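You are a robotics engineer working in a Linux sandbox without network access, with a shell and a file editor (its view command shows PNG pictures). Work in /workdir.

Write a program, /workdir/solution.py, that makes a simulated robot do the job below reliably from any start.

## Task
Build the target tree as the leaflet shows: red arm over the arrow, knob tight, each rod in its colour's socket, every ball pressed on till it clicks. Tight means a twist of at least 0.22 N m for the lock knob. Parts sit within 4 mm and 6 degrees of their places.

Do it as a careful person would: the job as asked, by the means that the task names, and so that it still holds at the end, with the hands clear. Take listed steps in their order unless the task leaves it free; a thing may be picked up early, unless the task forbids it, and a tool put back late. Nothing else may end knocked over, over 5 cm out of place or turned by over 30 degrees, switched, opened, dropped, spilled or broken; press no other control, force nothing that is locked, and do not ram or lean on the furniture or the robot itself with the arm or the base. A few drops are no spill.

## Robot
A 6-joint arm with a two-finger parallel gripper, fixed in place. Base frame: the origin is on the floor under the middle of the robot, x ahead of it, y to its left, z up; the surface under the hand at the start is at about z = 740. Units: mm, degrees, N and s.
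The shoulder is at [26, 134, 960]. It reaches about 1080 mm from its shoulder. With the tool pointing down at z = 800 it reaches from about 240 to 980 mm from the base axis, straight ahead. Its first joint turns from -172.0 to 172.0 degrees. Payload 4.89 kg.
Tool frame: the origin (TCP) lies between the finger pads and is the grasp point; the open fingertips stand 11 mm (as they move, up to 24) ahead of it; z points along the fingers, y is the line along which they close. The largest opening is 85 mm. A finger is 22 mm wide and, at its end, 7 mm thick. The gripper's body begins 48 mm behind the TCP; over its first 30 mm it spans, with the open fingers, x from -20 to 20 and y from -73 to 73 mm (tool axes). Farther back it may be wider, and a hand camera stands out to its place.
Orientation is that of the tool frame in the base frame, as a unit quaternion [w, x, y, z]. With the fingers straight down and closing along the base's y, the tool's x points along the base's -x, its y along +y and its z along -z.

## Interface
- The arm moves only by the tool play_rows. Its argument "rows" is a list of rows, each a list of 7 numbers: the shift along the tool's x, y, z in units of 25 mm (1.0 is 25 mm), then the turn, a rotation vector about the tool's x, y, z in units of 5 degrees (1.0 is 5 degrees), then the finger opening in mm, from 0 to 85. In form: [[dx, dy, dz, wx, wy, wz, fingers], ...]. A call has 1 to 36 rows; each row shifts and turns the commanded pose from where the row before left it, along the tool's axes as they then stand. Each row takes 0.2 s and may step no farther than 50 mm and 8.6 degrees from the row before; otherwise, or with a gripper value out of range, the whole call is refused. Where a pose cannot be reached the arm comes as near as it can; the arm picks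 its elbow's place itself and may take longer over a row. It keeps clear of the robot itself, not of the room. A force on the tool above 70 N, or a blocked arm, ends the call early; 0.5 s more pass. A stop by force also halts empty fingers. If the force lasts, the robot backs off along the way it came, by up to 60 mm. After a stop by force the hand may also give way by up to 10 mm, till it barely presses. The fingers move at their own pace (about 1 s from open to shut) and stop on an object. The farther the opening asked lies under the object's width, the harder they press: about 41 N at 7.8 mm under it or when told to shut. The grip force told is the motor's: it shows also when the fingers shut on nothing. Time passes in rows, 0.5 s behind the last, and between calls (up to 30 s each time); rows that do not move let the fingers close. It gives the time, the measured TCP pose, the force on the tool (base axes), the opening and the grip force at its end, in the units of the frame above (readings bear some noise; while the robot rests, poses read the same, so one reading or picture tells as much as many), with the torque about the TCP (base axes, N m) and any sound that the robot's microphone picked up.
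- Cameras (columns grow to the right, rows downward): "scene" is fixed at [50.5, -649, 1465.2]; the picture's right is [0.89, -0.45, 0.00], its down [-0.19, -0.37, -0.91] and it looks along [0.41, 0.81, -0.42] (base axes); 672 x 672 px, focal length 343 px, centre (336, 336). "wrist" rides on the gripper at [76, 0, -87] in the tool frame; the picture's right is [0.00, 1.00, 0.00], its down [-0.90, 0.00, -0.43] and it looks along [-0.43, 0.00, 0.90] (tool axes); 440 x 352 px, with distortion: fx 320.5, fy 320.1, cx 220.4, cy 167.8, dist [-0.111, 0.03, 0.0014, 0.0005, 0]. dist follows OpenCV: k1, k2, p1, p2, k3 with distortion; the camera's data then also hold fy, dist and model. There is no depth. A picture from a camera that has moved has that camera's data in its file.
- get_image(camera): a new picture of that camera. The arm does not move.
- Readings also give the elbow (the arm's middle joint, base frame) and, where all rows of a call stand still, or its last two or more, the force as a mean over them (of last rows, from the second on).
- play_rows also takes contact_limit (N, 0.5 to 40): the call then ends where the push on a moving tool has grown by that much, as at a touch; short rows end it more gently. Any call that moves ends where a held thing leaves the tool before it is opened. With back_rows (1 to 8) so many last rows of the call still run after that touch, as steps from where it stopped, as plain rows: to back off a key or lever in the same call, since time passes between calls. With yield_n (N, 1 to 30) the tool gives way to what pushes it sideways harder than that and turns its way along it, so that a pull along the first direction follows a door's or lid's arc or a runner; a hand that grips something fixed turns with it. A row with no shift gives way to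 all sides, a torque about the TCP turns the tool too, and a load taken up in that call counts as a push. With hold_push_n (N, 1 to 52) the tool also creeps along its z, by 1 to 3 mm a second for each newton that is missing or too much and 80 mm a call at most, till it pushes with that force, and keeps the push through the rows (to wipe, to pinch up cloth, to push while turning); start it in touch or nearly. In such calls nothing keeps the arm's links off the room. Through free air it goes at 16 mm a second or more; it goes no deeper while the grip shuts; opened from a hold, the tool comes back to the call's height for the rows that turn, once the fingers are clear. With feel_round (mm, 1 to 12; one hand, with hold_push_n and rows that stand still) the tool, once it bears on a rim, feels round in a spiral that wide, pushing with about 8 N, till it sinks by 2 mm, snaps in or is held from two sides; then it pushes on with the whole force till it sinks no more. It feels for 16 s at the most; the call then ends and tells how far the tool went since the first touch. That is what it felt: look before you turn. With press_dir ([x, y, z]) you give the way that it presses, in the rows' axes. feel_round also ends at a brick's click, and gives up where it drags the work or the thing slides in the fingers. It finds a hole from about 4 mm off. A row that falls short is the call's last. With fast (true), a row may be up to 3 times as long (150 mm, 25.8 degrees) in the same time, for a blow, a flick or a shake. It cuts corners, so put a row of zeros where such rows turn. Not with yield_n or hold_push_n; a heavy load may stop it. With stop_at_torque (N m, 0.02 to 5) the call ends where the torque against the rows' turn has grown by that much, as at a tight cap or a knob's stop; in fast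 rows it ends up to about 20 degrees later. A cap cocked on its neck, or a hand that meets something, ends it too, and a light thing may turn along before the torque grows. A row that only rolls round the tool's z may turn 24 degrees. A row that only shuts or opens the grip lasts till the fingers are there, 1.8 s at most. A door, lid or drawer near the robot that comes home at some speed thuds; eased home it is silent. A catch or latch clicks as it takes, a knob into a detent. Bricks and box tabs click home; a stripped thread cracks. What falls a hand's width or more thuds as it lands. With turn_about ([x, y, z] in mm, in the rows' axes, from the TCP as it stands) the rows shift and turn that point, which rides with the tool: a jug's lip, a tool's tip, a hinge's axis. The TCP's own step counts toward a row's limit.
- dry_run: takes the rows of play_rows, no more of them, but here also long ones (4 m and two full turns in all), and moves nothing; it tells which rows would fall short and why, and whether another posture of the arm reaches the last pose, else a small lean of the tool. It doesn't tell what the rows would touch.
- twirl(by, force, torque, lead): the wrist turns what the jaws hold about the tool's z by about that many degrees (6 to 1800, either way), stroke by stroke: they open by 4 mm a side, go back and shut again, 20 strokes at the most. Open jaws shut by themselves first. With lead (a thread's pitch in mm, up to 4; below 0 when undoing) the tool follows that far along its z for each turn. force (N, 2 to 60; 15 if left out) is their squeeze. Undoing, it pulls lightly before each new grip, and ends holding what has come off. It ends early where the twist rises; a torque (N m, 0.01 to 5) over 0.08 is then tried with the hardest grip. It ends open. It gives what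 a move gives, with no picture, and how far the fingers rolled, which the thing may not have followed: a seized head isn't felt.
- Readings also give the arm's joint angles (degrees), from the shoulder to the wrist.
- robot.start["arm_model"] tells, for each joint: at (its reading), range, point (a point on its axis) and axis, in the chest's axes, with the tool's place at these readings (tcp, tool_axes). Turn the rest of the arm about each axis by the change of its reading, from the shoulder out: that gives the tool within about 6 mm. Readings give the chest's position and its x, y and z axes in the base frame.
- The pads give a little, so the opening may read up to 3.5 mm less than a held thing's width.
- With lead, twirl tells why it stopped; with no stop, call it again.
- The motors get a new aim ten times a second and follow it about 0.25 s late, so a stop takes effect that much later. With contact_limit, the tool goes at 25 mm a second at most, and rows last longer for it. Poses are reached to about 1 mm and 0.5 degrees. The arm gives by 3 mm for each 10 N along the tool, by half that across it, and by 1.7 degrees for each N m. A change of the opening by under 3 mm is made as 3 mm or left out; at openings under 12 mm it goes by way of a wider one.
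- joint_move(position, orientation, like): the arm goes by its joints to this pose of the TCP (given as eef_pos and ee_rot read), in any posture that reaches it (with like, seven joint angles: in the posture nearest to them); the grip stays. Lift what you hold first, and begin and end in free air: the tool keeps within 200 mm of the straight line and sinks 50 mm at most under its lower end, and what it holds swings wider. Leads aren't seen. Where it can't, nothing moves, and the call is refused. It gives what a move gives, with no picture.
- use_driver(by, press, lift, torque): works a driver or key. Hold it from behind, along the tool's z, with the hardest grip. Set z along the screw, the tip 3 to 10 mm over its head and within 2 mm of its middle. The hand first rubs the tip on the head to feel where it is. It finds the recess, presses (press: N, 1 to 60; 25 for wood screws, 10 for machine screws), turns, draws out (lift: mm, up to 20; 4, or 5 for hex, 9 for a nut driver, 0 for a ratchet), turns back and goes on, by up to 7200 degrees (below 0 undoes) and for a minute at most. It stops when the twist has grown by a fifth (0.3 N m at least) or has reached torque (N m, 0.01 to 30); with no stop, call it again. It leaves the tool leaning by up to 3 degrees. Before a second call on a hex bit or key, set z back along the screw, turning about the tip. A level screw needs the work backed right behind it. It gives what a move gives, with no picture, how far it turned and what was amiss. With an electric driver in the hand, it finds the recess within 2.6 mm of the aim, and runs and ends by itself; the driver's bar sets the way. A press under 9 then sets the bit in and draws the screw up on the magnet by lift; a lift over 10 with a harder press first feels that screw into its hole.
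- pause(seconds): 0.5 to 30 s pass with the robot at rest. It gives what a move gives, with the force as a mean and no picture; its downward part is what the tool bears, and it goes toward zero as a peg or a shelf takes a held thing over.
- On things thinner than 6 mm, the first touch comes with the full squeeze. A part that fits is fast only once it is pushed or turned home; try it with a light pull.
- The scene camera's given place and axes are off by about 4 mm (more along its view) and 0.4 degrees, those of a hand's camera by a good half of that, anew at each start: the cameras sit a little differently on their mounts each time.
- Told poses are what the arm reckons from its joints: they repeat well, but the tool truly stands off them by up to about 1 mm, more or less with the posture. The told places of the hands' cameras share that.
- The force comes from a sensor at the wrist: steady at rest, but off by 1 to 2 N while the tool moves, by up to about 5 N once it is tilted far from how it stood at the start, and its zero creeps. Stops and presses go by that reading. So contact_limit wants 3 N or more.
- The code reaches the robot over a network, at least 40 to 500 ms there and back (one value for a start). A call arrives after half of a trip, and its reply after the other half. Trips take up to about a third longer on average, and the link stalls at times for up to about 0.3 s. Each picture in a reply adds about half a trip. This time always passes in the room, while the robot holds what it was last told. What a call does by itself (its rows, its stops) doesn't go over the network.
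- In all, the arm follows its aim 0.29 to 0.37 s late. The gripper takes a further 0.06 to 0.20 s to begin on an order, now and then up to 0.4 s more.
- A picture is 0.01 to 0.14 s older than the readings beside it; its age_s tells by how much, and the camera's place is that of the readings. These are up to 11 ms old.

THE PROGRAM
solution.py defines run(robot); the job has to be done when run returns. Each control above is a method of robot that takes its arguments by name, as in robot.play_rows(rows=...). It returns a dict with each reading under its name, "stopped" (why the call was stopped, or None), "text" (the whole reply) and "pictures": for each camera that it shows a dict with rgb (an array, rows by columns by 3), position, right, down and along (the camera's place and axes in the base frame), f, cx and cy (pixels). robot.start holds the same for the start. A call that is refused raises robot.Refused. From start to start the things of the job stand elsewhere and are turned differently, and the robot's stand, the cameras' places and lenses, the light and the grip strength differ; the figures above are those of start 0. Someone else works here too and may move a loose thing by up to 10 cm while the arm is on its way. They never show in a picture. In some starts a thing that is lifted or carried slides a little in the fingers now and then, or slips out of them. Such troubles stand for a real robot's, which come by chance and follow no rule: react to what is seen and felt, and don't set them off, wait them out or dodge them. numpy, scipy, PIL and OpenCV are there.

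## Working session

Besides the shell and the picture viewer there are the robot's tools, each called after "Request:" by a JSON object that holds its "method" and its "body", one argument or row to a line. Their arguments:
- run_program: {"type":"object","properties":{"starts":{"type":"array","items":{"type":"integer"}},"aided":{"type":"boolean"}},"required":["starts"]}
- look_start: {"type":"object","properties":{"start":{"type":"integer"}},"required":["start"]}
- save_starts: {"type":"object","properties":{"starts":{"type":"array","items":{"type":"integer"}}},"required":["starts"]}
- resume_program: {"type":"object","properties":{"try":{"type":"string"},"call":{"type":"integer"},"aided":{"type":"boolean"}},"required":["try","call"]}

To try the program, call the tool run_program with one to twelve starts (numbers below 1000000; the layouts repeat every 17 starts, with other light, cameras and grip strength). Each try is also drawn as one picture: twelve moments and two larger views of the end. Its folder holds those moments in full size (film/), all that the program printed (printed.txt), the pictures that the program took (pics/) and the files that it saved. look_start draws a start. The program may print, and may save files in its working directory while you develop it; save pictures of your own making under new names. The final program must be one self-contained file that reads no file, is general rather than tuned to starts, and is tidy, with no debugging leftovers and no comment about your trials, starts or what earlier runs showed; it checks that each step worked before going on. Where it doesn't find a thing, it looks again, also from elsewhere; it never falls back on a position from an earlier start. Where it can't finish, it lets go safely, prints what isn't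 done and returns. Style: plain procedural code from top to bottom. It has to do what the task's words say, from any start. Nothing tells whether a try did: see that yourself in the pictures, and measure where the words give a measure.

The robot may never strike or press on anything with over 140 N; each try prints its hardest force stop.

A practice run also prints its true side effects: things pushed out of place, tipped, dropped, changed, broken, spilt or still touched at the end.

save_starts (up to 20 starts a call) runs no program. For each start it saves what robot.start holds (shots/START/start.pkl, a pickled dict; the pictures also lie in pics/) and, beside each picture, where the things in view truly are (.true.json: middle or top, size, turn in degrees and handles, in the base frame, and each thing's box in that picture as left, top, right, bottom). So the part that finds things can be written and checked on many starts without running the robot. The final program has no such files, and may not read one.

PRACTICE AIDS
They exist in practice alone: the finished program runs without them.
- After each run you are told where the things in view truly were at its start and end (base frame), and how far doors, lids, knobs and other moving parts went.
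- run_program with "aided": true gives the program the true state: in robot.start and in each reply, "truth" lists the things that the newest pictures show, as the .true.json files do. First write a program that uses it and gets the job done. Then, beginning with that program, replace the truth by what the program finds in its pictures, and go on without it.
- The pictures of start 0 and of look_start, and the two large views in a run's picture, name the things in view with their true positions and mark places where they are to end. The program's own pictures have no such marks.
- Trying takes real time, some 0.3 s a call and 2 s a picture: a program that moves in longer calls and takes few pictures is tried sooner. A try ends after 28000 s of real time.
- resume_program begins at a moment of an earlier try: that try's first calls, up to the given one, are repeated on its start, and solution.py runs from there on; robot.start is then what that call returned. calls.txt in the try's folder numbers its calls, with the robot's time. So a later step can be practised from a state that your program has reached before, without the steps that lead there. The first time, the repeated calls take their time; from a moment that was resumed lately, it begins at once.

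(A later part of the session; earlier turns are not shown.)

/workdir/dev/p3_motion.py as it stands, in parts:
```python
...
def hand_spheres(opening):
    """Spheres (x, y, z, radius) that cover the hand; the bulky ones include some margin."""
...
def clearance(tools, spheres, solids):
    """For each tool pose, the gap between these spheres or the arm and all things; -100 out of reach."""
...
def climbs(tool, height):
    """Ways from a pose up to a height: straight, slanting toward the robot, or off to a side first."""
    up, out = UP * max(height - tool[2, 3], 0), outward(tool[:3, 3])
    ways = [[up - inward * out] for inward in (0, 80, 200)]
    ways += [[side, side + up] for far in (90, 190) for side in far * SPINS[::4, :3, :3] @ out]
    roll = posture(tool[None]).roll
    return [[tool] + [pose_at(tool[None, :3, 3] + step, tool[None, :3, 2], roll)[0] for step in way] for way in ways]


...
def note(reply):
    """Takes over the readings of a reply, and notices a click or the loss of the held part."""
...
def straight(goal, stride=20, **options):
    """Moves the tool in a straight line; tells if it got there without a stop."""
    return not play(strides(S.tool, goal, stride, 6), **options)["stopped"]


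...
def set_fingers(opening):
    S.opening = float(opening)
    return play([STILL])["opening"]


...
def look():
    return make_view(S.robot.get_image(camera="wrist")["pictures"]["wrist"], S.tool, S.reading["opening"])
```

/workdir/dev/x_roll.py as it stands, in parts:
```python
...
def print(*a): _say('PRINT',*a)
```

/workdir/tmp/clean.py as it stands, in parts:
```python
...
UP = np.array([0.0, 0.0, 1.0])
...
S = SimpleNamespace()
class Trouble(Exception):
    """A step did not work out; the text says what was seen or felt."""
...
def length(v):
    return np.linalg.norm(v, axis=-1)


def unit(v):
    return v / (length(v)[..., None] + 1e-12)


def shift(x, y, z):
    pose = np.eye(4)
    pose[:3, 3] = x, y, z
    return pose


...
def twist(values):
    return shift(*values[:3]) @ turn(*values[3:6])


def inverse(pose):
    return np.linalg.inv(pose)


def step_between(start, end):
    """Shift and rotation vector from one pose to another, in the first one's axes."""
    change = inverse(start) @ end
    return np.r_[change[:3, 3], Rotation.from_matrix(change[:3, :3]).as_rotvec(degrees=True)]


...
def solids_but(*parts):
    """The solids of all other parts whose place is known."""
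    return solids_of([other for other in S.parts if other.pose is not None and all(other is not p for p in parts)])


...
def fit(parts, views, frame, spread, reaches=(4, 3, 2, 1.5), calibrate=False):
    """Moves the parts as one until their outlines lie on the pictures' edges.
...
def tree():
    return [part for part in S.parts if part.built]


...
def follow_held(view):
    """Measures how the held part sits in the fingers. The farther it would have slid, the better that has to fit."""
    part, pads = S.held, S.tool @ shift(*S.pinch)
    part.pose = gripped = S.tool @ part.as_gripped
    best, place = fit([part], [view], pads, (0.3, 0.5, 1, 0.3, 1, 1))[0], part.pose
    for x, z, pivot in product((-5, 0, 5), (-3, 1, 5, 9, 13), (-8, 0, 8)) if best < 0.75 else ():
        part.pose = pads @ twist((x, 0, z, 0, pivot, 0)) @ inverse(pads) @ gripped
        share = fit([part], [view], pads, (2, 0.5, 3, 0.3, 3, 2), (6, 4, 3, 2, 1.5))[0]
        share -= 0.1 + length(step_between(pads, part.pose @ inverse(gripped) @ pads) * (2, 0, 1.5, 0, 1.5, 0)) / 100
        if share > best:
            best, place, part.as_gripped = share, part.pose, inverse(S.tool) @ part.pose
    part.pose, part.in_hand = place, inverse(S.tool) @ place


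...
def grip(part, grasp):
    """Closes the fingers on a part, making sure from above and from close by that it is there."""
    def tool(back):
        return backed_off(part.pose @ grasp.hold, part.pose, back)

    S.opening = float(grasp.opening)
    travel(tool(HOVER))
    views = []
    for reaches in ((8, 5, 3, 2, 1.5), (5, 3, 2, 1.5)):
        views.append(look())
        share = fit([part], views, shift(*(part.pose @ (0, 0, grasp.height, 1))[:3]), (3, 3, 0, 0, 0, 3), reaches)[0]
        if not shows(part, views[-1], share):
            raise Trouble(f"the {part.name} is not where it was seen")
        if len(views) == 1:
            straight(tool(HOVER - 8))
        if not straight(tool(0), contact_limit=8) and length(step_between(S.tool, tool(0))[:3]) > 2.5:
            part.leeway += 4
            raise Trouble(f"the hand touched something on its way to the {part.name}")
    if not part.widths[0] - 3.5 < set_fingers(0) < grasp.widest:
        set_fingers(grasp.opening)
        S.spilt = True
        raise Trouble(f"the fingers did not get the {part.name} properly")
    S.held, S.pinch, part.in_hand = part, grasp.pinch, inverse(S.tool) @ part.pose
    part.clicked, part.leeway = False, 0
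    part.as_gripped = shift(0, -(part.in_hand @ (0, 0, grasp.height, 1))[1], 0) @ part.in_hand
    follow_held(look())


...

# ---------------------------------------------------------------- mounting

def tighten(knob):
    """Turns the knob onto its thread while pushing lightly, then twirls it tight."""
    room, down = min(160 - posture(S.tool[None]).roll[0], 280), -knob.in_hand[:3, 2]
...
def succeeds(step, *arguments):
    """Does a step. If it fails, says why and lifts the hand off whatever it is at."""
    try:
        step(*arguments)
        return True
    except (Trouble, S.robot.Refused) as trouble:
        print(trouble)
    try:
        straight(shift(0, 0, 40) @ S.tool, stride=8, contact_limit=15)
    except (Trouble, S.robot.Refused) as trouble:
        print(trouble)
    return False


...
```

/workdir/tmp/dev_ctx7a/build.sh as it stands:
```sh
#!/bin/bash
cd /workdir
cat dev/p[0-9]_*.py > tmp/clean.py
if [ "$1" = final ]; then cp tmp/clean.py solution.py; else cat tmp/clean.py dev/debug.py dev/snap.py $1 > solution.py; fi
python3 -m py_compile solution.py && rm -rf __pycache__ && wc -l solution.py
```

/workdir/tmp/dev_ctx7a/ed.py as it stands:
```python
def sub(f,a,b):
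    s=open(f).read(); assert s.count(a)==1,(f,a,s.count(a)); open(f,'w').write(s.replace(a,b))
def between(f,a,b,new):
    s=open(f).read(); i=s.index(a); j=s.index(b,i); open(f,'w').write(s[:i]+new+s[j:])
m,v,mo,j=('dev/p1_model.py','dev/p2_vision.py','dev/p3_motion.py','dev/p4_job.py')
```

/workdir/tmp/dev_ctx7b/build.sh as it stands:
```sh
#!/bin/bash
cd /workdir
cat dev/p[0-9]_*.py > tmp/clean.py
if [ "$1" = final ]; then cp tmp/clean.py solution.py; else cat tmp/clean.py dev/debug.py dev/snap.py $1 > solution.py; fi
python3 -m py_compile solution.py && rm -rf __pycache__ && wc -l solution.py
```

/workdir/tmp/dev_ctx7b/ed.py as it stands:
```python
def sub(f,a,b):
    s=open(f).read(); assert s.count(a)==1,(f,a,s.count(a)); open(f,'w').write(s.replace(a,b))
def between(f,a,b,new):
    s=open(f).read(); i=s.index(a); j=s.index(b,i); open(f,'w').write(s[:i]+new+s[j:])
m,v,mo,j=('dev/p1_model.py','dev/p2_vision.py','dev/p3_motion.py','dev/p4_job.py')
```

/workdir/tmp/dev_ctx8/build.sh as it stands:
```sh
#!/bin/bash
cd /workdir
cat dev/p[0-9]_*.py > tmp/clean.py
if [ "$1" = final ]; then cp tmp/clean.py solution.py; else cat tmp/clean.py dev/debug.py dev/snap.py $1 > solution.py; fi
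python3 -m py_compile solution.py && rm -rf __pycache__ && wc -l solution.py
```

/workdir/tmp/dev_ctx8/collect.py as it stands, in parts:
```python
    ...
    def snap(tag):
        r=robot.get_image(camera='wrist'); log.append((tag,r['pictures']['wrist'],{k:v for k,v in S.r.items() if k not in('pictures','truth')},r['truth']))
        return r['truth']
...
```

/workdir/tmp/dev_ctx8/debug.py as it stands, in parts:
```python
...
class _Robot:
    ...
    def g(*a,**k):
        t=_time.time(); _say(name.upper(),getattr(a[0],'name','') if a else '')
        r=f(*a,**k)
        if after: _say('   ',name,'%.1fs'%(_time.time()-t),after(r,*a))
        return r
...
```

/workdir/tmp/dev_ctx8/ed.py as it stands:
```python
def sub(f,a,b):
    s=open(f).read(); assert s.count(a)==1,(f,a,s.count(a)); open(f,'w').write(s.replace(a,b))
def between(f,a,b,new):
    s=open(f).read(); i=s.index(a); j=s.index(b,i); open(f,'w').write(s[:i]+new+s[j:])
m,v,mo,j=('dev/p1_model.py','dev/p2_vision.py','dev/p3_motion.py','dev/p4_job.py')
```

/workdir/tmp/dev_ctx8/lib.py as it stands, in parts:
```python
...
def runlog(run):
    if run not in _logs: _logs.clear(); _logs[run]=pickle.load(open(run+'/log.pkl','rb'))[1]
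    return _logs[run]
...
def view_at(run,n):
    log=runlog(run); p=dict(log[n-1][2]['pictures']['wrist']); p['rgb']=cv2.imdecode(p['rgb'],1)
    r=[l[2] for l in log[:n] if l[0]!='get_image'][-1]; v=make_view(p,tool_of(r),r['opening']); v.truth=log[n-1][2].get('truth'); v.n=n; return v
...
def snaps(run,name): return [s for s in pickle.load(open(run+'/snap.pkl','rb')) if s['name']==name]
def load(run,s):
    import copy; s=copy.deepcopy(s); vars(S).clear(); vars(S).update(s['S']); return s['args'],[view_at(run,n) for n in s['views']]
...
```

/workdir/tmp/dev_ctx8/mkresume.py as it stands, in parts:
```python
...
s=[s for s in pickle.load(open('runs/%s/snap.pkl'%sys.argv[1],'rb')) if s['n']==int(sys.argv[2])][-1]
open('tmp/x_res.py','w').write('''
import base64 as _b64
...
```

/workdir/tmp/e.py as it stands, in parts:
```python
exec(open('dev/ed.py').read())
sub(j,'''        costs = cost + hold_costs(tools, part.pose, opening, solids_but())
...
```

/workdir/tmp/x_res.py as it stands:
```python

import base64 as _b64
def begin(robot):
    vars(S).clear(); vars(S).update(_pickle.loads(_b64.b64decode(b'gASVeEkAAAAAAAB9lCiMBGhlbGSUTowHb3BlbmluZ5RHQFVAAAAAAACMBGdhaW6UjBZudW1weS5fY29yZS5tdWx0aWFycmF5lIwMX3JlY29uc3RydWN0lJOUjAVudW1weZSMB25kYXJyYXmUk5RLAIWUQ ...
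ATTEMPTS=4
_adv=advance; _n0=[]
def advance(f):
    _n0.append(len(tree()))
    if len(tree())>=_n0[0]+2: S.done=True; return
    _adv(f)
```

```bash
cd /workdir && sed -i 's/for far in (90, 190) for side in far \* SPINS\[::4/for far in (90, 190) for side in far * SPINS[::6/' dev/p3_motion.py && n=$(grep -n "PICK blue rod" runs/026_start107/debug.txt | head -1 | cut -d: -f1); sed -n "$((n-2)),$((n+85))p" runs/026_start107/debug.txt | cut -c1-200
```

```text
PLAN_GRASP blue rod
    plan_grasp 1.1s ('lean 10 h62 bite 12 o30', 'roll -1 tilt 10', 'seat')
PICK blue rod
  #116 travel 15  t 411.4 [837.9, 117.8, 902.5] F [0.2, 0.6, 0.6] o 29.4  
    fit #117 grip blue rod 0.74/116 [ 0.4  1.   0.  -0.   0.   0. ] 
  #118 straight 1  t 413.4 [839.9, 118.8, 894.9] F [0.4, 0.2, 0.1] o 29.4  
  #119 straight 4 {'contact_limit': 8} t 417.6 [839.2, 119.5, 818.2] F [0.0, 0.5, 0.3] o 29.4  
    fit #120 grip blue rod 0.78/232 [ 0.5  0.3  0.  -0.   0.   0. ] 
  #121 straight 1 {'contact_limit': 8} t 419.6 [839.3, 119.6, 817.0] F [0.2, 0.5, 0.3] o 29.4  
  #122 set_fingers 1  t 421.6 [839.4, 119.7, 817.1] F [0.1, 0.6, 0.6] o 8.1  mean force: [-0.01, 0.59, 0.31]
    fit #123 follow_held blue rod 0.74/19 [ 0.   0.  -0.   0.1  0.1  0.1] 
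    SLID [-5.4 -0.1 -4.1  0.   0.7  0.4] 
  #124 straight 5 {'contact_limit': 12} t 426.2 [840.2, 119.6, 857.5] F [0.3, 0.3, -0.3] o 8.1  
MOUNT blue rod
  #125 travel 36  t 434.7 [448.1, 248.1, 906.8] F [0.1, 1.6, -0.1] o 8.1 seat[-2.8 13.3 54.5] 
  #126 travel 4  t 436.7 [436.2, 253.9, 904.9] F [0.2, 1.8, 0.1] o 8.1 seat[-0.6  0.1 54.5] 
    fit #127 follow_held blue rod 0.23/22 [-0.   0.1  0.   0.  -0.1 -0. ] 
    SLID [-0.4  0.3 13.1  0.   0.9 -0.1] 
    fit #127 follow_carrier hub 0.82/197 [-0.1 -0.1 -0.2 -0.  -0.   0.3] 
  #128 straight 1 {'contact_limit': 8} t 440.3 [442.1, 259.1, 891.2] F [0.3, 1.8, -0.5] o 8.1 seat[ 0.6 -0.1 26.1] 
    fit #129 follow_held blue rod 0.79/42 [-0.   0.  -0.3  0.1 -0.2  0.1] 
    fit #129 follow_carrier hub 0.88/191 [-0.1 -0.1 -0.2 -0.  -0.   0. ] 
  #130 straight 16 {'contact_limit': 4} t 444.1 [446.7, 265.0, 877.9] F [0.2, 1.4, 0.5] o 8.1 seat[ 0.1 -0.3 11.2] stopped in row 10: CONTACT
  #131 straight 9 {'contact_limit': 4} t 445.6 [446.6, 265.0, 877.8] F [0.1, 1.9, 0.1] o 8.1 seat[ 0.2 -0.3 11.1] stopped in row 3: CONTACT
  #132 press 6 {'hold_push_n': 8} t 447.9 [447.1, 265.0, 877.9] F [-2.7, -1.7, 8.0] o 8.1 seat[ 0.2 -0.5 11. ] mean force: [-3.21, -1.42, 6.66]
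WIGGLE 
  #133 wiggle 20 {'hold_push_n': 5} t 453.0 [447.1, 265.0, 877.9] F [-2.5, -1.4, 5.2] o 8.1 seat[ 0.1 -0.4 11. ] 
  #134 straight 9 {'contact_limit': 4} t 454.6 [447.5, 264.9, 877.9] F [0.0, 1.7, 0.8] o 8.1 seat[-0.3 -0.1 10.9] stopped in row 3: CONTACT
  #135 press 6 {'hold_push_n': 8} t 457.0 [447.4, 264.9, 877.9] F [-2.6, -1.4, 7.9] o 8.1 seat[-0.4 -0.  11. ] mean force: [-2.82, -1.23, 7.14]
WIGGLE 
  #136 wiggle 20 {'hold_push_n': 5} t 462.1 [447.6, 264.9, 877.9] F [-1.7, -0.5, 5.6] o 8.1 seat[ 0.   0.2 10.9] 
  #137 straight 9 {'contact_limit': 4} t 463.6 [447.7, 264.8, 877.9] F [0.4, 1.4, 1.3] o 8.1 seat[ 0.   0.3 10.9] stopped in row 3: CONTACT
  #138 press 6 {'hold_push_n': 8} t 465.9 [447.7, 264.9, 878.0] F [-2.2, -1.3, 5.6] o 8.1 seat[ 0.1  0.2 11. ] mean force: [-2.61, -1.18, 6.45]
WIGGLE 
  #139 wiggle 20 {'hold_push_n': 5} t 471.0 [447.7, 265.0, 878.0] F [-1.7, -1.0, 5.1] o 8.1 seat[-0.1  0.2 10.9] 
  #140 straight 9 {'contact_limit': 4} t 472.5 [447.9, 264.9, 878.0] F [0.1, 1.9, 1.2] o 8.1 seat[-0.3  0.5 10.9] stopped in row 2: CONTACT
  #141 press 6 {'hold_push_n': 8} t 474.8 [447.8, 264.8, 877.9] F [-2.5, -1.3, 7.7] o 8.1 seat[-0.1  0.5 10.9] mean force: [-2.48, -1.33, 7.13]
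WIGGLE 
  #142 wiggle 20 {'hold_push_n': 5} t 479.9 [447.7, 264.8, 877.8] F [-2.4, -1.7, 4.9] o 8.1 seat[ 0.   0.2 10.8] 
  #143 straight 9 {'contact_limit': 4} t 481.4 [447.8, 264.7, 877.9] F [-0.1, 1.3, 0.2] o 8.1 seat[-0.1  0.2 10.9] stopped in row 3: CONTACT
  #144 press 6 {'hold_push_n': 8} t 483.7 [447.9, 264.7, 877.8] F [-2.8, -1.7, 7.5] o 8.1 seat[-0.2  0.4 10.8] mean force: [-3.04, -1.41, 7.1]
WIGGLE 
  #145 wiggle 20 {'hold_push_n': 5} t 488.9 [447.9, 265.0, 877.9] F [-2.2, -1.3, 5.6] o 8.1 seat[-0.2  0.5 10.8] 
  #146 straight 4  t 490.9 [437.6, 252.3, 907.1] F [0.5, 1.4, -0.3] o 8.1 seat[ 0.3  0.9 44.2] 
PRINT the blue rod did not go home
  #147 straight 5 {'contact_limit': 15} t 493.6 [437.4, 253.3, 947.5] F [0.3, 1.6, -0.2] o 8.1  
  #148 travel 14  t 497.7 [505.1, 329.0, 1019.4] F [0.1, 0.7, -0.4] o 8.1  
  #150 travel 11  t 501.9 [505.1, 328.8, 999.9] F [0.7, 0.8, 0.3] o 8.1  
  #152 travel 12  t 506.2 [504.3, 329.5, 1019.4] F [0.2, 0.9, -0.5] o 8.1  
MOUNT blue rod
  #154 travel 19  t 513.2 [434.0, 249.6, 917.1] F [0.3, 1.6, 0.0] o 8.1 seat[-0.6  0.5 55. ] 
    fit #155 follow_held blue rod 0.85/39 [ 0.  -0.2 -0.   0.2  0.3  0.3] 
    fit #155 follow_carrier hub 0.78/241 [-0.2 -0.1 -0.1 -0.  -0.   0.4] 
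  #156 straight 2 {'contact_limit': 8} t 516.2 [442.0, 258.7, 891.6] F [0.1, 1.7, -0.3] o 8.1 seat[ 0.9  0.1 26.7] 
    fit #157 follow_held blue rod 0.70/43 [-0.  -0.1 -0.3  0.1  0.2  0.3] 
    fit #157 follow_carrier hub 0.88/190 [ 0.1 -0.3 -0.1 -0.  -0.  -0. ] 
  #158 straight 1 {'contact_limit': 8} t 519.4 [443.5, 259.2, 891.4] F [0.4, 1.6, -0.1] o 8.1 seat[-0.1  0.4 26.2] 
    fit #159 follow_held blue rod 0.79/42 [-0.   0.  -0.1  0.1  0.1  0.2] 
    fit #159 follow_carrier hub 0.86/191 [-0.   0.  -0.1 -0.  -0.   0.1] 
  #160 straight 16 {'contact_limit': 4} t 523.1 [447.8, 265.2, 878.3] F [0.3, 1.6, 0.3] o 8.1 seat[-0.6 -0.5 11. ] stopped in row 10: CONTACT
  #161 straight 9 {'contact_limit': 4} t 524.6 [447.7, 265.2, 878.2] F [0.2, 1.5, 1.0] o 8.1 seat[-0.5 -0.5 10.9] stopped in row 3: CONTACT
  #162 press 6 {'hold_push_n': 8} t 527.0 [448.2, 265.0, 878.3] F [-4.5, -1.4, 7.8] o 8.1 seat[-0.6 -0.3 10.9] mean force: [-3.73, -1.13, 6.68]
WIGGLE 
  #163 wiggle 20 {'hold_push_n': 5} t 532.1 [449.9, 266.0, 877.4] F [0.0, 1.6, 5.1] o 8.1 seat[-2.6  0.7  9.3] 
  #164 straight 8 {'contact_limit': 4} t 533.5 [450.0, 266.2, 876.6] F [3.9, 3.2, 0.6] o 8.1 seat[-2.9  1.   8.5] stopped in row 3: CONTACT
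  #165 press 6 {'hold_push_n': 8} t 535.9 [450.5, 267.1, 874.1] F [4.1, 3.1, 0.8] o 8.1 seat[-2.5  0.8  5.8] mean force: [1.44, 1.7, 5.4]
  #166 straight 6 {'contact_limit': 4} t 537.8 [452.5, 269.1, 869.3] F [3.6, 3.6, -0.8] o 8.1 seat[-2.6  0.9  0.3] stopped in row 5: CONTACT
  #167 press 6 {'hold_push_n': 8} t 540.1 [453.7, 270.2, 867.2] F [0.8, 1.6, 6.5] o 8.1 seat[-3.1  0.9 -2.3] mean force: [0.83, 1.97, 6.02]
  #168 press 6 {'hold_push_n': 1.5} t 542.5 [453.9, 270.4, 866.9] F [0.4, 2.5, 4.5] o 8.1 seat[-3.1  0.9 -2.7] mean force: [1.62, 2.6, 4.48]
  #169 set_fingers 1  t 544.7 [454.0, 270.4, 866.8] F [0.3, 1.7, 0.0] o 24.5  mean force: [0.34, 1.67, -0.08]
  #170 straight 7  t 547.2 [434.8, 248.8, 917.8] F [0.4, 1.7, -0.6] o 24.5  
    fit #171 follow_carrier hub 0.78/491 [-0.2  0.3 -0.2 -0.  -0.  -0.4] 
    fit #171 in_place blue rod 0.76/93 [-0.   0.   1.2 -0.3 -0.7 -0. ] 
PLAN_GRASP orange rod
    plan_grasp 0.1s ('lean -0 h47 bite 12 o30', 'roll 3 tilt 0', 'seat')
PICK orange rod
  #172 travel 15  t 552.4 [805.9, 152.0, 887.6] F [0.3, 1.3, 0.4] o 30.4  
    fit #173 grip orange rod 0.85/113 [ 0.2  1.3  0.  -0.   0.   0. ] 
  #174 straight 1  t 554.4 [805.8, 152.0, 880.7] F [0.5, 1.1, 0.4] o 30.4  
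  #175 straight 4 {'contact_limit': 8} t 558.6 [806.2, 152.3, 802.6] F [0.7, 0.8, 0.0] o 30.4  
    fit #176 grip orange rod 0.81/224 [ 0.3  0.2  0.  -0.   0.   0. ] 
  #177 straight 1 {'contact_limit': 8} t 560.7 [806.2, 152.4, 802.7] F [0.5, 1.0, -0.6] o 30.4  
  #178 set_fingers 1  t 562.6 [806.0, 152.3, 803.5] F [0.6, 1.0, -0.2] o 13.9  mean force: [0.47, 0.92, 0.07]
    fit #179 follow_held orange rod 0.82/77 [-0.1  0.4 -0.1  0.2  0.2 -0. ] 
  #180 straight 5 {'contact_limit': 12} t 566.1 [806.4, 153.2, 843.1] F [0.5, 1.0, -0.2] o 13.9  
MOUNT orange rod
  #181 travel 36  t 575.0 [545.0, 379.3, 954.6] F [0.7, 0.5, -0.1] o 13.9  
  #182 travel 10  t 578.3 [513.9, 421.9, 899.0] F [1.2, 0.8, 0.6] o 13.9 seat[-0.2 -0.2 56.3] 
```

```bash
cd /workdir && python3 - <<'EOF'
import glob,re
for f in sorted(glob.glob('runs/0[12]*/debug.txt')):
    if f<'runs/019': continue
    L=open(f).read().split('\n')
    for i,l in enumerate(L):
        if 'SLID' in l:
            prev=[x for x in L[max(0,i-4):i] if x.startswith('  #')][-1]
            ft=[x for x in L[max(0,i-2):i] if 'follow_held' in x]
            m=re.search(r'fit (#\d+) follow_held (.*?) ([\d.]+/\d+)',ft[-1]) if ft else None
            nxt=[re.search(r'([\d.]+/\d+)',x).group(1) for x in L[i+1:i+14] if 'follow_held' in x][:2]
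            d=re.search(r'\[(.*?)\]',l).group(1).split(); d=list(map(float,d))
            if max(abs(d[0]),abs(d[2]),abs(d[4])/1.5)<2: continue
            print(f[5:8],f[14:-10],prev.split()[1][:6],m and m.group(1),m and m.group(2)[-10:],m and m.group(3),'x%.1f z%.1f p%.1f'%(d[0],d[2],d[4]),nxt,l.split(']',1)[1][:30])
EOF
```

```text
019 51 set_fi #280  green rod 0.62/65 x-1.2 z2.3 p-0.2 ['0.78/63', '0.77/65']  err[ 1.4  0.2 -1.7] tilt 0.2/
019 58 set_fi #193 red rod 0.61/64 x1.9 z-3.3 p-2.4 ['0.79/85', '0.70/88']  err[-1.4  0.9  3.3] tilt 2.5/
019 58 straig #198 red rod 0.70/88 x-2.2 z5.0 p2.4 ['0.92/89']  err[ 0.5  1.3 -0.1] tilt 28.8
020 63 straig #405 red rod 0.65/124 x-0.1 z0.3 p-3.3 ['0.73/124', '0.84/125']  err[ 0.2  0.8 -0.1] tilt 27.5
020 68 travel #459 e blue rod 0.26/62 x-0.8 z-3.7 p0.7 ['0.97/61']  err[0.1 0.  0.2] tilt 29.2/29
020 70 set_fi #224 orange rod 0.30/77 x-3.1 z-1.1 p-5.9 ['0.54/91', '0.91/98']  err[3.4 2.1 1.4] tilt 5.9/2
020 70 travel #227 orange rod 0.54/91 x4.7 z-1.1 p4.8 ['0.91/98', '0.88/96']  err[0.1 1.3 2.6] tilt 32.8/34
020 70 straig #583 e blue rod 0.38/61 x-0.6 z-2.8 p2.0 ['0.76/62']  err[ 0.4  1.  -0.1] tilt 28.1
020 71 straig #168 hub 0.20/274 x0.2 z2.6 p0.6 []  err[ 1.1 -0.3  0.4] tilt 0.4/
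020 71 set_fi #617 e blue rod 0.54/65 x-2.0 z4.5 p-1.2 []  err[ 3.4  3.1 -1. ] tilt 1.2/
022 74 set_fi #529 yellow rod 0.12/16 x-2.5 z-3.4 p2.1 []  err[ 0.2 -0.1 -0.3] tilt 92.1
022 74 travel #559 yellow rod 0.17/70 x-1.2 z5.5 p-7.7 ['0.75/80', '0.59/78']  err[ 1.4  1.2 -0.8] tilt 30.2
022 74 travel #567 yellow rod 0.59/78 x-2.2 z-0.8 p0.3 ['0.81/47', '0.86/50']  err[ 2.7  0.2 -0.9] tilt 28.7
022 76 set_fi #460  green rod 0.33/36 x-4.0 z0.4 p-1.7 []  err[-0.4 -1.7 -0.6] tilt 69.3
022 77 set_fi #359 yellow rod 0.20/20 x-0.9 z-4.3 p7.1 []  err[-0.7 -0.  -0.3] tilt 96.4
022 80 straig #384 yellow rod 0.54/138 x-4.6 z3.2 p-3.4 ['0.81/144', '0.76/142']  err[ 2.8 -0.   0.1] tilt 29.2
022 81 straig #292 yellow rod 0.71/70 x-0.2 z2.0 p0.8 []  err[0.8 0.3 1.3] tilt 27.9/27
022 82 travel #61 lock knob 0.21/99 x0.6 z4.5 p-0.6 ['0.72/113']  err[-1.  -0.5  0.9] tilt 0.3/
022 82 set_fi #286 blue rod 0.50/16 x-6.2 z8.0 p-7.0 []  err[ 4.8  1.9 -3.2] tilt 84.5
022 82 straig #311 blue rod 0.65/26 x-0.0 z-1.3 p-6.2 ['0.91/45', '0.77/96']  err[ 0.6  0.5 -0.2] tilt 21.8
025 101 straig #294 e blue rod 0.22/54 x-1.1 z-2.4 p0.6 []  
025 97 travel #84 large ball 0.17/77 x-1.6 z-3.5 p1.5 ['0.90/77']  
025 97 set_fi #163 yellow rod 0.56/81 x1.8 z-2.9 p-2.3 ['0.80/102', '0.87/102']  
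026 107 set_fi #123 blue rod 0.74/19 x-5.4 z-4.1 p0.7 ['0.23/22', '0.79/42']  
026 107 travel #127 blue rod 0.23/22 x-0.4 z13.1 p0.9 ['0.79/42']  
026 108 straig #43 hub 0.36/277 x0.4 z4.2 p-0.4 ['0.82/266', '0.82/267']  
027 0 set_fi #91  green rod 0.27/48 x-4.8 z4.1 p-0.1 []  err[-2.   0.4 -0.9] tilt 136.
027 0 set_fi #404  green rod 0.48/60 x-1.6 z3.5 p1.3 []  err[ 2.5  1.2 -1.4] tilt 178.
027 12 set_fi #273 yellow rod 0.58/64 x1.1 z-1.5 p7.1 []  err[-0.4  0.1  2. ] tilt 71.6
027 7 set_fi #136 he red rod 0.60/63 x-0.9 z2.4 p2.3 []  err[ 1.4  0.5 -1. ] tilt 177.
```

```bash
cd /workdir && cat > dev/t_slide.py <<'EOF'
exec(open('/workdir/dev/lib.py').read())
import copy,os
W=[(2,0,1.5,0,1.5,0),(3,0,1.2,0,1.5,0),(4,0,1,0,1.5,0)]
def search(view):
    part, pads = S.held, S.tool @ shift(*S.pinch)
    part.pose = gripped = S.tool @ part.as_gripped
    first = fit([part], [view], pads, (0.3, 0.5, 1, 0.3, 1, 1)), part.pose
    c=[]
    for x, z, pivot in product((-5, 0, 5), (-3, 1, 5, 9, 13), (-8, 0, 8)) if first[0][0] < 0.75 else ():
        part.pose = pads @ twist((x, 0, z, 0, pivot, 0)) @ inverse(pads) @ gripped
        r = fit([part], [view], pads, (2, 0.5, 3, 0.3, 3, 2), (6, 4, 3, 2, 1.5))
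        c.append((r,step_between(pads, part.pose @ inverse(gripped) @ pads),part.pose))
    return first,c
out=[]; rng=np.random.default_rng(int(sys.argv[1]))
for run in sorted(glob.glob('/workdir/runs/026_start*'))[int(sys.argv[1])::2][:4]:
    log=runlog(run)
    for s in snaps(run,'find_way'):
        if not s['S']['held']: continue
        n=s['n']+1
        while log[n-1][0]=='play_rows' and not log[n-1][2]['stopped'] and 'contact_limit' not in log[n-1][1]: n+=1
        if log[n-1][0]!='get_image': continue
        s=copy.deepcopy(s); vars(S).clear(); vars(S).update(s['S']); view=view_at(run,n); S.tool=view.tool; p=S.held
        if p.kind=='ball' and rng.random()<0.5: continue
        first,c=search(view); base=first[1]; g=p.as_gripped
        out.append((p.name,0,first,c,base,first[0]))
        if first[0][0]<0.7: continue
        for sl in (4.5,9):
            d=(-UP@S.tool[:3,:3])*rng.random()+(g[:3,2]*-1)*0.5; d[1]=0
            p.as_gripped=shift(*-sl*unit(d))@g
            f2,c=search(view); out.append((p.name,sl,f2,c,base,first[0]))
pickle.dump(out,open('/workdir/tmp/slide%s.pkl'%sys.argv[1],'wb'))
EOF
(OMP_NUM_THREADS=1 timeout 560 python3 dev/t_slide.py 0 & OMP_NUM_THREADS=1 timeout 560 python3 dev/t_slide.py 1; wait); ls -la tmp/slide*.pkl
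```

```text
-rw-r--r-- 1 agent agent 914267 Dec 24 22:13 tmp/slide0.pkl
-rw-r--r-- 1 agent agent 828125 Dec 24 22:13 tmp/slide1.pkl
```

```bash
cd /workdir && cat > tmp/sl.py <<'EOF'
exec(open('/workdir/dev/lib.py').read())
D=sum((pickle.load(open('tmp/slide%d.pkl'%i,'rb')) for i in (0,1)),[])
print(len(D))
def ev(w,off,cnt=0):
    res={}
    for name,sl,first,c,base,b in D:
        best,place=first[0][0],first[1]
        for (sh,n),st,pose in c:
            v=sh-off-cnt/np.sqrt(max(n,1))-length(st*w)/100
            if v>best: best,place=v,pose
        e=step_between(base,place); kind=name.split()[-1] if 'ball' not in name else 'ball'
        res.setdefault((kind,sl),[]).append((length(e[:2]),abs(e[2])))
    s=''
    for k in sorted(res):
        r=np.array(res[k]); s+='%s%.0f: %d/%d/%d  '%(k[0][:3],k[1],(r[:,0]>1.5).sum(),(r[:,1]>3).sum(),len(r))
    print(w,off,cnt,s)
for w in [(2,0,1.5,0,1.5,0),(3,0,1.2,0,1.5,0),(4,0,1,0,1.5,0),(5,0,0.7,0,1.5,0),(4,0,1,0,2.5,0)]:
    ev(np.array(w),0.1); ev(np.array(w),0.05)
EOF
python3 tmp/sl.py
```

```text
230
[2.  0.  1.5 0.  1.5 0. ] 0.1 0 bal0: 0/0/20  bal4: 1/0/20  bal9: 1/0/20  hub0: 0/0/8  hub4: 0/0/7  hub9: 0/0/7  kno0: 0/0/9  kno4: 0/0/6  kno9: 0/0/6  rod0: 1/1/45  rod4: 15/13/41  rod9: 11/17/41  
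[2.  0.  1.5 0.  1.5 0. ] 0.05 0 bal0: 1/0/20  bal4: 1/0/20  bal9: 1/0/20  hub0: 0/0/8  hub4: 0/0/7  hub9: 0/0/7  kno0: 0/0/9  kno4: 0/0/6  kno9: 0/0/6  rod0: 1/1/45  rod4: 11/12/41  rod9: 10/17/41  
[3.  0.  1.2 0.  1.5 0. ] 0.1 0 bal0: 0/0/20  bal4: 1/0/20  bal9: 1/0/20  hub0: 0/0/8  hub4: 0/0/7  hub9: 0/0/7  kno0: 0/0/9  kno4: 0/0/6  kno9: 0/0/6  rod0: 1/1/45  rod4: 14/13/41  rod9: 7/10/41  
[3.  0.  1.2 0.  1.5 0. ] 0.05 0 bal0: 1/0/20  bal4: 1/0/20  bal9: 1/0/20  hub0: 0/0/8  hub4: 0/0/7  hub9: 0/0/7  kno0: 0/0/9  kno4: 0/0/6  kno9: 0/0/6  rod0: 1/1/45  rod4: 11/12/41  rod9: 7/10/41  
[4.  0.  1.  0.  1.5 0. ] 0.1 0 bal0: 0/0/20  bal4: 2/0/20  bal9: 1/0/20  hub0: 0/0/8  hub4: 0/0/7  hub9: 0/0/7  kno0: 0/0/9  kno4: 0/0/6  kno9: 0/0/6  rod0: 1/1/45  rod4: 14/13/41  rod9: 4/7/41  
[4.  0.  1.  0.  1.5 0. ] 0.05 0 bal0: 1/0/20  bal4: 2/0/20  bal9: 1/0/20  hub0: 0/0/8  hub4: 0/0/7  hub9: 0/0/7  kno0: 0/0/9  kno4: 0/0/6  kno9: 0/0/6  rod0: 1/1/45  rod4: 11/12/41  rod9: 4/7/41  
[5.  0.  0.7 0.  1.5 0. ] 0.1 0 bal0: 0/0/20  bal4: 1/0/20  bal9: 1/0/20  hub0: 0/0/8  hub4: 0/0/7  hub9: 0/0/7  kno0: 0/0/9  kno4: 0/0/6  kno9: 0/0/6  rod0: 1/1/45  rod4: 14/12/41  rod9: 4/6/41  
[5.  0.  0.7 0.  1.5 0. ] 0.05 0 bal0: 0/0/20  bal4: 1/0/20  bal9: 1/0/20  hub0: 0/0/8  hub4: 0/0/7  hub9: 0/0/7  kno0: 0/0/9  kno4: 0/0/6  kno9: 0/0/6  rod0: 1/1/45  rod4: 10/10/41  rod9: 4/6/41  
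[4.  0.  1.  0.  2.5 0. ] 0.1 0 bal0: 0/0/20  bal4: 1/0/20  bal9: 1/0/20  hub0: 0/0/8  hub4: 0/0/7  hub9: 0/0/7  kno0: 0/0/9  kno4: 0/0/6  kno9: 0/0/6  rod0: 1/1/45  rod4: 14/12/41  rod9: 4/7/41  
[4.  0.  1.  0.  2.5 0. ] 0.05 0 bal0: 0/0/20  bal4: 1/0/20  bal9: 1/0/20  hub0: 0/0/8  hub4: 0/0/7  hub9: 0/0/7  kno0: 0/0/9  kno4: 0/0/6  kno9: 0/0/6  rod0: 1/1/45  rod4: 11/11/41  rod9: 4/7/41  
```

```bash
cd /workdir && cat > tmp/sl2.py <<'EOF'
exec(open('/workdir/dev/lib.py').read())
D=sum((pickle.load(open('tmp/slide%d.pkl'%i,'rb')) for i in (0,1)),[])
w=np.array((4,0,1,0,1.5,0))
for name,sl,first,c,base,b in D:
    if 'rod' not in name or 'ball' in name: continue
    best,place,pick=first[0][0],first[1],None
    for (sh,n),st,pose in c:
        v=sh-0.1-length(st*w)/100
        if v>best: best,place,pick=v,pose,('%.2f/%d'%(sh,n),st[[0,2,4]].round(1))
    e=step_between(base,place)
    if length(e[:2])>1.5 or abs(e[2])>3:
        tr=min(c,key=lambda x:length(step_between(base,x[2])[:3]),default=None)
        print(name[:6],sl,'base %.2f/%d'%b,'first %.2f/%d'%first[0],'pick',pick,'err',e[:3].round(1),'| true cand',tr and ('%.2f'%tr[0][0],tr[1][[0,2,4]].round(1)))
EOF
python3 tmp/sl2.py
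```

```text
red ro 4.5 base 0.73/92 first 0.48/89 pick ('0.69/84', array([ 0.8,  0.1, -3.4])) err [-0.1  0.3  3.6] | true cand ('0.66', array([-1.2,  3.4, -0.9]))
red ro 9 base 0.73/92 first 0.26/77 pick ('0.70/83', array([-0.2,  3.7, -3.7])) err [-0.2  0.6  4.3] | true cand ('0.70', array([-2.4,  7.4, -1.6]))
green  4.5 base 0.80/70 first 0.75/73 pick None err [-1.6  0.8  3.8] | true cand None
green  9 base 0.80/70 first 0.73/67 pick None err [-3.7  1.9  8.3] | true cand ('0.76', array([-1.5,  7. , -0.6]))
blue r 0 base 0.23/22 first 0.23/22 pick ('0.93/41', array([-0.4, 13.1,  0.9])) err [ -3.    0.2 -13.1] | true cand ('0.12', array([-0.1,  0.8,  1. ]))
blue r 4.5 base 0.79/42 first 0.75/40 pick None err [-1.1  0.   3.5] | true cand None
blue r 9 base 0.79/42 first 0.34/32 pick ('0.85/40', array([1.1, 4.4, 0.8])) err [-1.8  0.   4.7] | true cand ('0.80', array([-0.1,  8.4, -0.2]))
blue r 4.5 base 0.80/40 first 0.67/36 pick ('0.83/36', array([ 1.2, -0.1,  0.7])) err [-1.7  0.1  4.4] | true cand ('0.78', array([ 0. ,  3.8, -0.1]))
blue r 9 base 0.80/40 first 0.45/31 pick ('0.83/36', array([ 1.4,  4.1, -0.1])) err [-1.7  0.1  4.8] | true cand ('0.62', array([-3.8,  8.3,  2.5]))
green  4.5 base 0.84/85 first 0.76/84 pick None err [-2.1 -0.4  3.3] | true cand None
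green  4.5 base 0.87/78 first 0.86/73 pick None err [-1.6 -0.   3.2] | true cand None
green  9 base 0.87/78 first 0.60/68 pick ('0.86/74', array([1. , 5.4, 0.1])) err [-1.5 -0.   3.2] | true cand ('0.87', array([ 0.2,  8.2, -0.5]))
blue r 4.5 base 0.85/65 first 0.73/62 pick None err [-1.2  1.6  2.8] | true cand ('0.85', array([ 1. ,  3.8, -0.8]))
orange 9 base 0.84/106 first 0.49/96 pick ('0.86/102', array([-0.2,  5.7, -2. ])) err [-1.   0.   3.1] | true cand ('0.83', array([-2.7,  9.3, -0.1]))
orange 9 base 0.85/104 first 0.49/96 pick ('0.84/100', array([-0.2,  5.5, -2.1])) err [-1.1  0.1  3.3] | true cand ('0.87', array([-3. ,  9.4,  0. ]))
green  4.5 base 0.73/73 first 0.65/71 pick None err [-1.1  1.   3.6] | true cand ('0.70', array([ 0.7,  4.5, -0.2]))
blue r 4.5 base 0.78/54 first 0.71/52 pick None err [-1.3  1.6  3.8] | true cand ('0.77', array([-0.6,  3.9, -0.6]))
green  4.5 base 0.82/91 first 0.63/89 pick ('0.87/91', array([0.5, 7.6, 0.5])) err [ 1.8 -0.5 -2.4] | true cand ('0.83', array([ 4.1,  3.4, -2.2]))
green  9 base 0.82/91 first 0.53/85 pick ('0.87/91', array([ 0.4, 12. ,  0.3])) err [ 1.7 -0.5 -2.2] | true cand ('0.79', array([1.1, 9.6, 0.3]))
blue r 4.5 base 0.81/48 first 0.75/48 pick None err [-1.4  0.7  3. ] | true cand None
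yellow 4.5 base 0.91/91 first 0.79/86 pick None err [-1.5  1.1  2.5] | true cand None
green  4.5 base 0.85/86 first 0.74/87 pick None err [-2.   0.8  3.7] | true cand ('0.84', array([-0.2,  4.6, -0.2]))
blue r 4.5 base 0.86/50 first 0.75/51 pick None err [-0.7  1.6  3.4] | true cand ('0.86', array([-0.3,  4.5, -0.5]))
blue r 4.5 base 0.91/54 first 0.77/53 pick None err [-0.4  1.8  3.3] | true cand None
orange 4.5 base 0.88/105 first 0.79/99 pick None err [-1.1  1.3  3. ] | true cand None
```

```bash
cd /workdir && python3 - <<'EOF'
exec(open('dev/ed.py').read())
sub(j,"""    S.held, S.pinch, part.in_hand = part, grasp.pinch, inverse(S.tool) @ part.pose
    part.clicked, part.leeway = False, 0
    part.as_gripped = shift(0, -(part.in_hand @ (0, 0, grasp.height, 1))[1], 0) @ part.in_hand
    follow_held(look())
""","""    S.held, S.pinch, part.clicked, part.leeway = part, grasp.pinch, False, 0
    seen = inverse(S.tool) @ part.pose      # the fingers have drawn it from there to their middle
    part.in_hand = part.as_gripped = shift(0, -(seen @ (0, 0, grasp.height, 1))[1], 0) @ seen
""")
sub(j,"* (2, 0, 1.5, 0, 1.5, 0)) / 100","* (4, 0, 1, 0, 1.5, 0)) / 100")
EOF
grep -n "as_gripped\|in_hand" dev/p*.py | cut -c1-150; dev/build.sh
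```

```text
dev/p3_motion.py:120:        spheres = np.vstack([spheres, filling(placed(S.held.model, S.held.in_hand))])
dev/p3_motion.py:154:        part.pose = S.tool @ part.in_hand
dev/p4_job.py:145:    part.pose = gripped = S.tool @ part.as_gripped
dev/p4_job.py:152:            best, place, part.as_gripped = share, part.pose, inverse(S.tool) @ part.pose
dev/p4_job.py:153:    part.pose, part.in_hand = place, inverse(S.tool) @ place
dev/p4_job.py:260:    part.in_hand = part.as_gripped = shift(0, -(seen @ (0, 0, grasp.height, 1))[1], 0) @ seen
dev/p4_job.py:352:    costs = seat_costs(part, seat, inverse(part.in_hand))
dev/p4_job.py:358:        return place_of(seat) @ spin @ shift(0, 0, seat.depth + gap) @ inverse(part.in_hand)
dev/p4_job.py:365:        off = step_between(hover(6) @ part.in_hand, part.pose)
dev/p4_job.py:387:        straight(seated @ shift(0, 0, -4) @ inverse(part.in_hand), stride=2, contact_limit=4)
dev/p4_job.py:427:        straight(hub.pose @ turn(0, 0, -off) @ inverse(hub.in_hand), stop_at_torque=0.3)
dev/p4_job.py:471:    for tool in sorted(pitches, key=lambda tool: abs(angle_between((tool @ part.in_hand)[:3, 2], UP) - slant)):
dev/p4_job.py:472:        solids = placed(part.model, tool @ part.in_hand)
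dev/p4_job.py:478:    toward_robot = -(tools @ part.in_hand)[:, :3, 2] @ outward(spot[:3, 3])      # its top, for the next grasp
dev/p4_job.py:485:    if hole and seat_costs(part, hole, inverse(part.in_hand)).min() < np.inf:
dev/p4_job.py:500:    room, down = min(160 - posture(S.tool[None]).roll[0], 280), -knob.in_hand[:3, 2]
dev/p4_job.py:502:         turn_about=knob.in_hand[:3, 3].tolist(), stop_at_torque=KNOB_TORQUE)
1631 solution.py
```

```bash
cd /workdir && sed -n 60,135p runs/026_start113/debug.txt | cut -c1-170 | grep -v "travel\|fit #"; echo ------; sed -n 38,125p runs/026_start116/debug.txt | cut -c1-170 | grep -v "travel\|fit #"
```

```text
PICK lock knob
  #56 straight 1  t 127.3 [531.7, 533.4, 852.2] F [-0.2, 0.2, -0.3] o 42.4  
  #57 straight 4 {'contact_limit': 8} t 131.3 [531.1, 532.4, 773.7] F [-0.3, 0.2, 0.6] o 42.4  
  #59 straight 1 {'contact_limit': 8} t 133.1 [531.3, 532.2, 774.5] F [-0.5, 0.0, 0.5] o 42.4  
  #60 set_fingers 1  t 134.9 [530.5, 532.7, 774.8] F [0.0, 0.0, 0.7] o 27.6  mean force: [-0.12, -0.03, 0.31]
  #62 straight 4 {'contact_limit': 12} t 139.1 [530.4, 531.4, 811.7] F [-0.4, 0.2, -0.3] o 8.1  stopped in row 4: the held thing left the tool; the commanded pose is now 
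PRINT the lock knob slipped out of the fingers
  #63 straight 5 {'contact_limit': 15} t 141.6 [530.1, 531.6, 851.7] F [-0.3, -0.4, -0.3] o 8.1  
SURVEY 
FIND_ALL 
    find_all 14.6s [('foot', [545.0, 378.0, 740.0]), ('hub', [545.0, 378.0, 785.0]), ('lock knob', None), ('arge ball', [621.0, 275.0, 740.0]), ('green rod', [853.0, 249.
SIGHTINGS lock knob
    sightings 0.0s [[571.0, 538.0, 756.0], [553.0, 330.0, 812.0]]
SIGHTINGS lock knob
    sightings 0.0s [[571.0, 536.0, 754.0]]
FIND_FALLEN lock knob
    find_fallen 3.1s ('0.79', array([570.8, 535.8, 754. ]), '')
SIGHTINGS lock knob
    sightings 0.0s [[571.0, 536.0, 754.0]]
FIND_FALLEN lock knob
    find_fallen 3.0s ('0.79', array([570.6, 535.6, 754. ]), '')
PLAN_GRASP lock knob
    plan_grasp 0.1s None
PLAN_GRASP lock knob
    plan_grasp 4.5s ('lean 61 h21 bite 8 o44', 'roll -153 tilt 30', 'move')
PICK lock knob
  #98 straight 1  t 225.4 [616.9, 535.2, 833.8] F [0.6, 0.8, -0.2] o 44.9  
  #99 straight 4 {'contact_limit': 8} t 229.4 [578.9, 536.6, 766.6] F [1.1, 0.4, -0.1] o 44.9  
  #101 straight 1 {'contact_limit': 8} t 231.2 [579.2, 535.8, 766.3] F [0.7, 0.2, 0.1] o 44.9  
  #102 set_fingers 1  t 232.7 [579.4, 535.9, 767.1] F [0.7, 0.5, 1.5] o 27.9  mean force: [0.94, 0.49, 1.07]
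    SLID [ 0.6  0.3 -0.6 -0.2  1.1  3.7] 
  #104 straight 4 {'contact_limit': 12} t 237.2 [599.6, 534.9, 800.4] F [0.8, 0.1, -0.8] o 27.9  
PUT_DOWN lock knob
  #106 straight 14 {'contact_limit': 4} t 246.4 [377.8, 600.6, 769.6] F [0.6, 0.5, 0.6] o 27.9  stopped in row 11: CONTACT
  #107 press 6 {'hold_push_n': 1.5} t 248.5 [377.9, 600.6, 769.6] F [0.6, 0.7, 0.2] o 27.9  mean force: [0.52, 0.39, 1.08]
  #108 set_fingers 1  t 250.1 [377.9, 600.6, 769.6] F [0.7, 0.5, -0.1] o 38.4  mean force: [0.66, 0.6, -0.2]
  #109 straight 7  t 252.5 [378.0, 600.6, 828.8] F [0.1, 0.6, -0.1] o 38.4  
SIGHTINGS lock knob
    sightings 0.0s [[366.0, 598.0, 760.0]]
FIND_FALLEN lock knob
    find_fallen 2.6s ('0.91', array([365.7, 598.1, 760. ]), '')
PLAN_GRASP lock knob
    plan_grasp 0.1s ('lean -0 h21 bite 10 o44', 'roll 4 tilt 0', 'seat')
PICK lock knob
  #118 straight 1  t 272.9 [365.2, 597.8, 851.6] F [-0.4, -0.1, 0.3] o 44.5  
  #119 straight 4 {'contact_limit': 8} t 276.9 [365.5, 598.1, 775.4] F [-0.4, 0.0, 0.3] o 44.5  
------
  #39 straight 4 {'contact_limit': 12} t 96.3 [390.1, 589.9, 816.3] F [0.2, 0.6, -1.3] o 31.9  
MOUNT hub
PRINT the hub slipped out of the fingers
  #41 straight 5 {'contact_limit': 15} t 100.2 [425.3, 577.7, 868.6] F [-0.6, 0.1, -0.1] o 0.0  
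SURVEY 
FIND_ALL 
    find_all 16.3s [('foot', [619.0, 514.0, 740.0]), ('hub', [398.0, 589.0, 740.0]), ('lock knob', [647.0, 372.0, 740.0]), ('arge ball', [1043.0, 303.0, 740.0]), ('green 
SIGHTINGS hub
    sightings 0.0s [[414.0, 545.0, 766.0], [362.0, 557.0, 752.0]]
FIND_FALLEN hub
    find_fallen 5.2s ('0.85', array([414.1, 544.9, 766. ]), '')
PLAN_GRASP hub
    plan_grasp 0.3s ('lean -0 h24 bite 10 o48', 'roll 59 tilt 0', 'seat')
PICK hub
  #76 straight 1  t 168.4 [399.0, 588.3, 854.8] F [0.6, -0.5, -0.2] o 48.1  
  #77 straight 4 {'contact_limit': 8} t 172.2 [397.2, 589.5, 777.2] F [0.6, -0.2, 0.8] o 48.1  
  #79 straight 1 {'contact_limit': 8} t 173.6 [398.8, 589.1, 777.1] F [0.1, 0.5, 0.2] o 48.1  
  #80 set_fingers 1  t 175.2 [398.8, 589.0, 777.2] F [-0.7, -0.2, 0.4] o 31.9  mean force: [-0.18, 0.41, 0.34]
  #82 straight 5 {'contact_limit': 12} t 179.8 [398.8, 589.2, 816.9] F [-0.3, 0.9, -2.1] o 31.9  
MOUNT hub
  #85 straight 2 {'contact_limit': 8} t 190.7 [619.3, 514.0, 873.1] F [-0.1, -0.2, -1.6] o 31.9 seat[-0.3 -0.7 48. ] 
  #87 straight 27 {'contact_limit': 4} t 199.4 [619.3, 514.2, 826.0] F [0.3, -0.2, 0.6] o 31.9 seat[-0.2 -0.4  1. ] stopped in row 27: CONTACT
  #88 press 6 {'hold_push_n': 8} t 201.4 [619.3, 514.2, 826.0] F [-0.6, -0.9, 4.3] o 31.9 seat[-0.2 -0.4  1. ] mean force: [-0.66, -0.9, 5.0]
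  #90 press 6 {'hold_push_n': 1.5} t 205.8 [619.2, 514.1, 826.0] F [0.1, -0.3, 0.4] o 31.9 seat[-0.1 -0.7  0.6] mean force: [0.22, -0.24, 0.65]
  #91 set_fingers 1  t 207.2 [619.4, 514.2, 825.5] F [-0.5, 0.1, 0.3] o 42.4  mean force: [-0.23, 0.01, 0.55]
  #92 straight 7  t 209.3 [618.9, 513.9, 885.7] F [-0.6, -0.3, -0.1] o 42.4  
SIGHTINGS lock knob
    sightings 0.0s [[647.0, 372.0, 760.0], [614.0, 464.0, 814.0]]
FIND_FALLEN lock knob
    find_fallen 2.7s ('0.88', array([647.3, 372.1, 760. ]), '')
PLAN_GRASP lock knob
    plan_grasp 0.3s ('lean 0 h21 bite 10 o44', 'roll 1 tilt 1', 'seat')
PICK lock knob
  #102 straight 1  t 227.0 [646.1, 370.1, 851.6] F [0.2, -0.3, -0.2] o 42.4  
  #103 straight 4 {'contact_limit': 8} t 230.8 [647.0, 371.7, 774.8] F [0.1, 0.5, 0.2] o 42.4  
  #105 straight 1 {'contact_limit': 8} t 232.2 [647.4, 372.1, 774.0] F [-0.2, 0.0, -0.3] o 42.4  
  #106 set_fingers 1  t 233.6 [647.3, 372.0, 774.3] F [-0.3, 0.1, 0.3] o 27.9  mean force: [-0.28, 0.03, 0.05]
  #108 straight 5 {'contact_limit': 12} t 237.4 [647.0, 371.4, 814.3] F [-0.1, -0.1, -0.8] o 27.9  
MOUNT lock knob
  #111 straight 2 {'contact_limit': 8} t 246.3 [618.5, 514.2, 867.2] F [0.0, -0.2, -0.3] o 27.5 seat[ 0.1  0.4 16. ] 
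  #113 straight 11 {'contact_limit': 4} t 249.8 [617.9, 514.3, 858.8] F [-1.1, -0.1, 0.1] o 27.5 seat[-0.4  0.2  8.4] stopped in row 7: CONTACT
  #114 tighten 33 {'hold_push_n': 6, 'stop_at_torque': 0.3} t 257.2 [618.2, 513.4, 858.1] F [-2.6, -3.0, 3.9] o 27.5 seat[-0.1 -0.3  7.7] 
```

```bash
cd /workdir && python3 - <<'EOF'
exec(open('dev/ed.py').read())
sub(j,'''

# ---------------------------------------------------------------- mounting
''','''

def let_down():
    """Lowers a part that has slipped but still hangs in the fingers by its end, and lets it go."""
    tools = np.array([shift(0, 0, -drop) @ S.tool for drop in range(0, 300, 10)])
    roomy = np.logical_and.accumulate(clearance(tools, hand_spheres(20), solids_but()) > 5)
    straight(tools[max(roomy.sum() - 1, 0)], stride=3, contact_limit=4)
    set_fingers(S.reading["opening"] + 12)


# ---------------------------------------------------------------- mounting
''')
sub(j,'''    try:
        straight(shift(0, 0, 40) @ S.tool, stride=8, contact_limit=15)
''','''    try:
        if not S.held and S.opening == 0 and set_fingers(0) > 3:
            let_down()
        straight(shift(0, 0, 40) @ S.tool, stride=8, contact_limit=15)
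''')
import pickle,base64
s=[s for s in pickle.load(open('runs/026_start113/snap.pkl','rb')) if s['n']<=62][-1]; print(s['n'],s['name'])
open('tmp/x_res.py','w').write('''
import base64 as _b64
def begin(robot):
    vars(S).clear(); vars(S).update(_pickle.loads(_b64.b64decode(%r))); S.robot=robot; S.opening=0.0; S.knob.pose=None; S.spilt=True; note(robot.start); look()
    def f(): raise Trouble('slipped')
    succeeds(f); look()
ATTEMPTS=4
_adv=advance; _n0=[]
def advance(f):
    _n0.append(len(tree()))
    if len(tree())>=_n0[0]+1: S.done=True; return
    _adv(f)
'''%(base64.b64encode(pickle.dumps(s['S']))))
EOF
dev/build.sh tmp/x_res.py; sed -n 58,66p runs/026_start113/calls.txt | cut -c1-150
```

```text
53 find_way
1653 solution.py
58 131.7 s get_image
59 133.1 s play_rows
60 134.9 s play_rows
61 135.2 s get_image
62 139.1 s play_rows
63 141.6 s play_rows
64 145.1 s play_rows
65 145.4 s get_image
66 148.0 s play_rows
```

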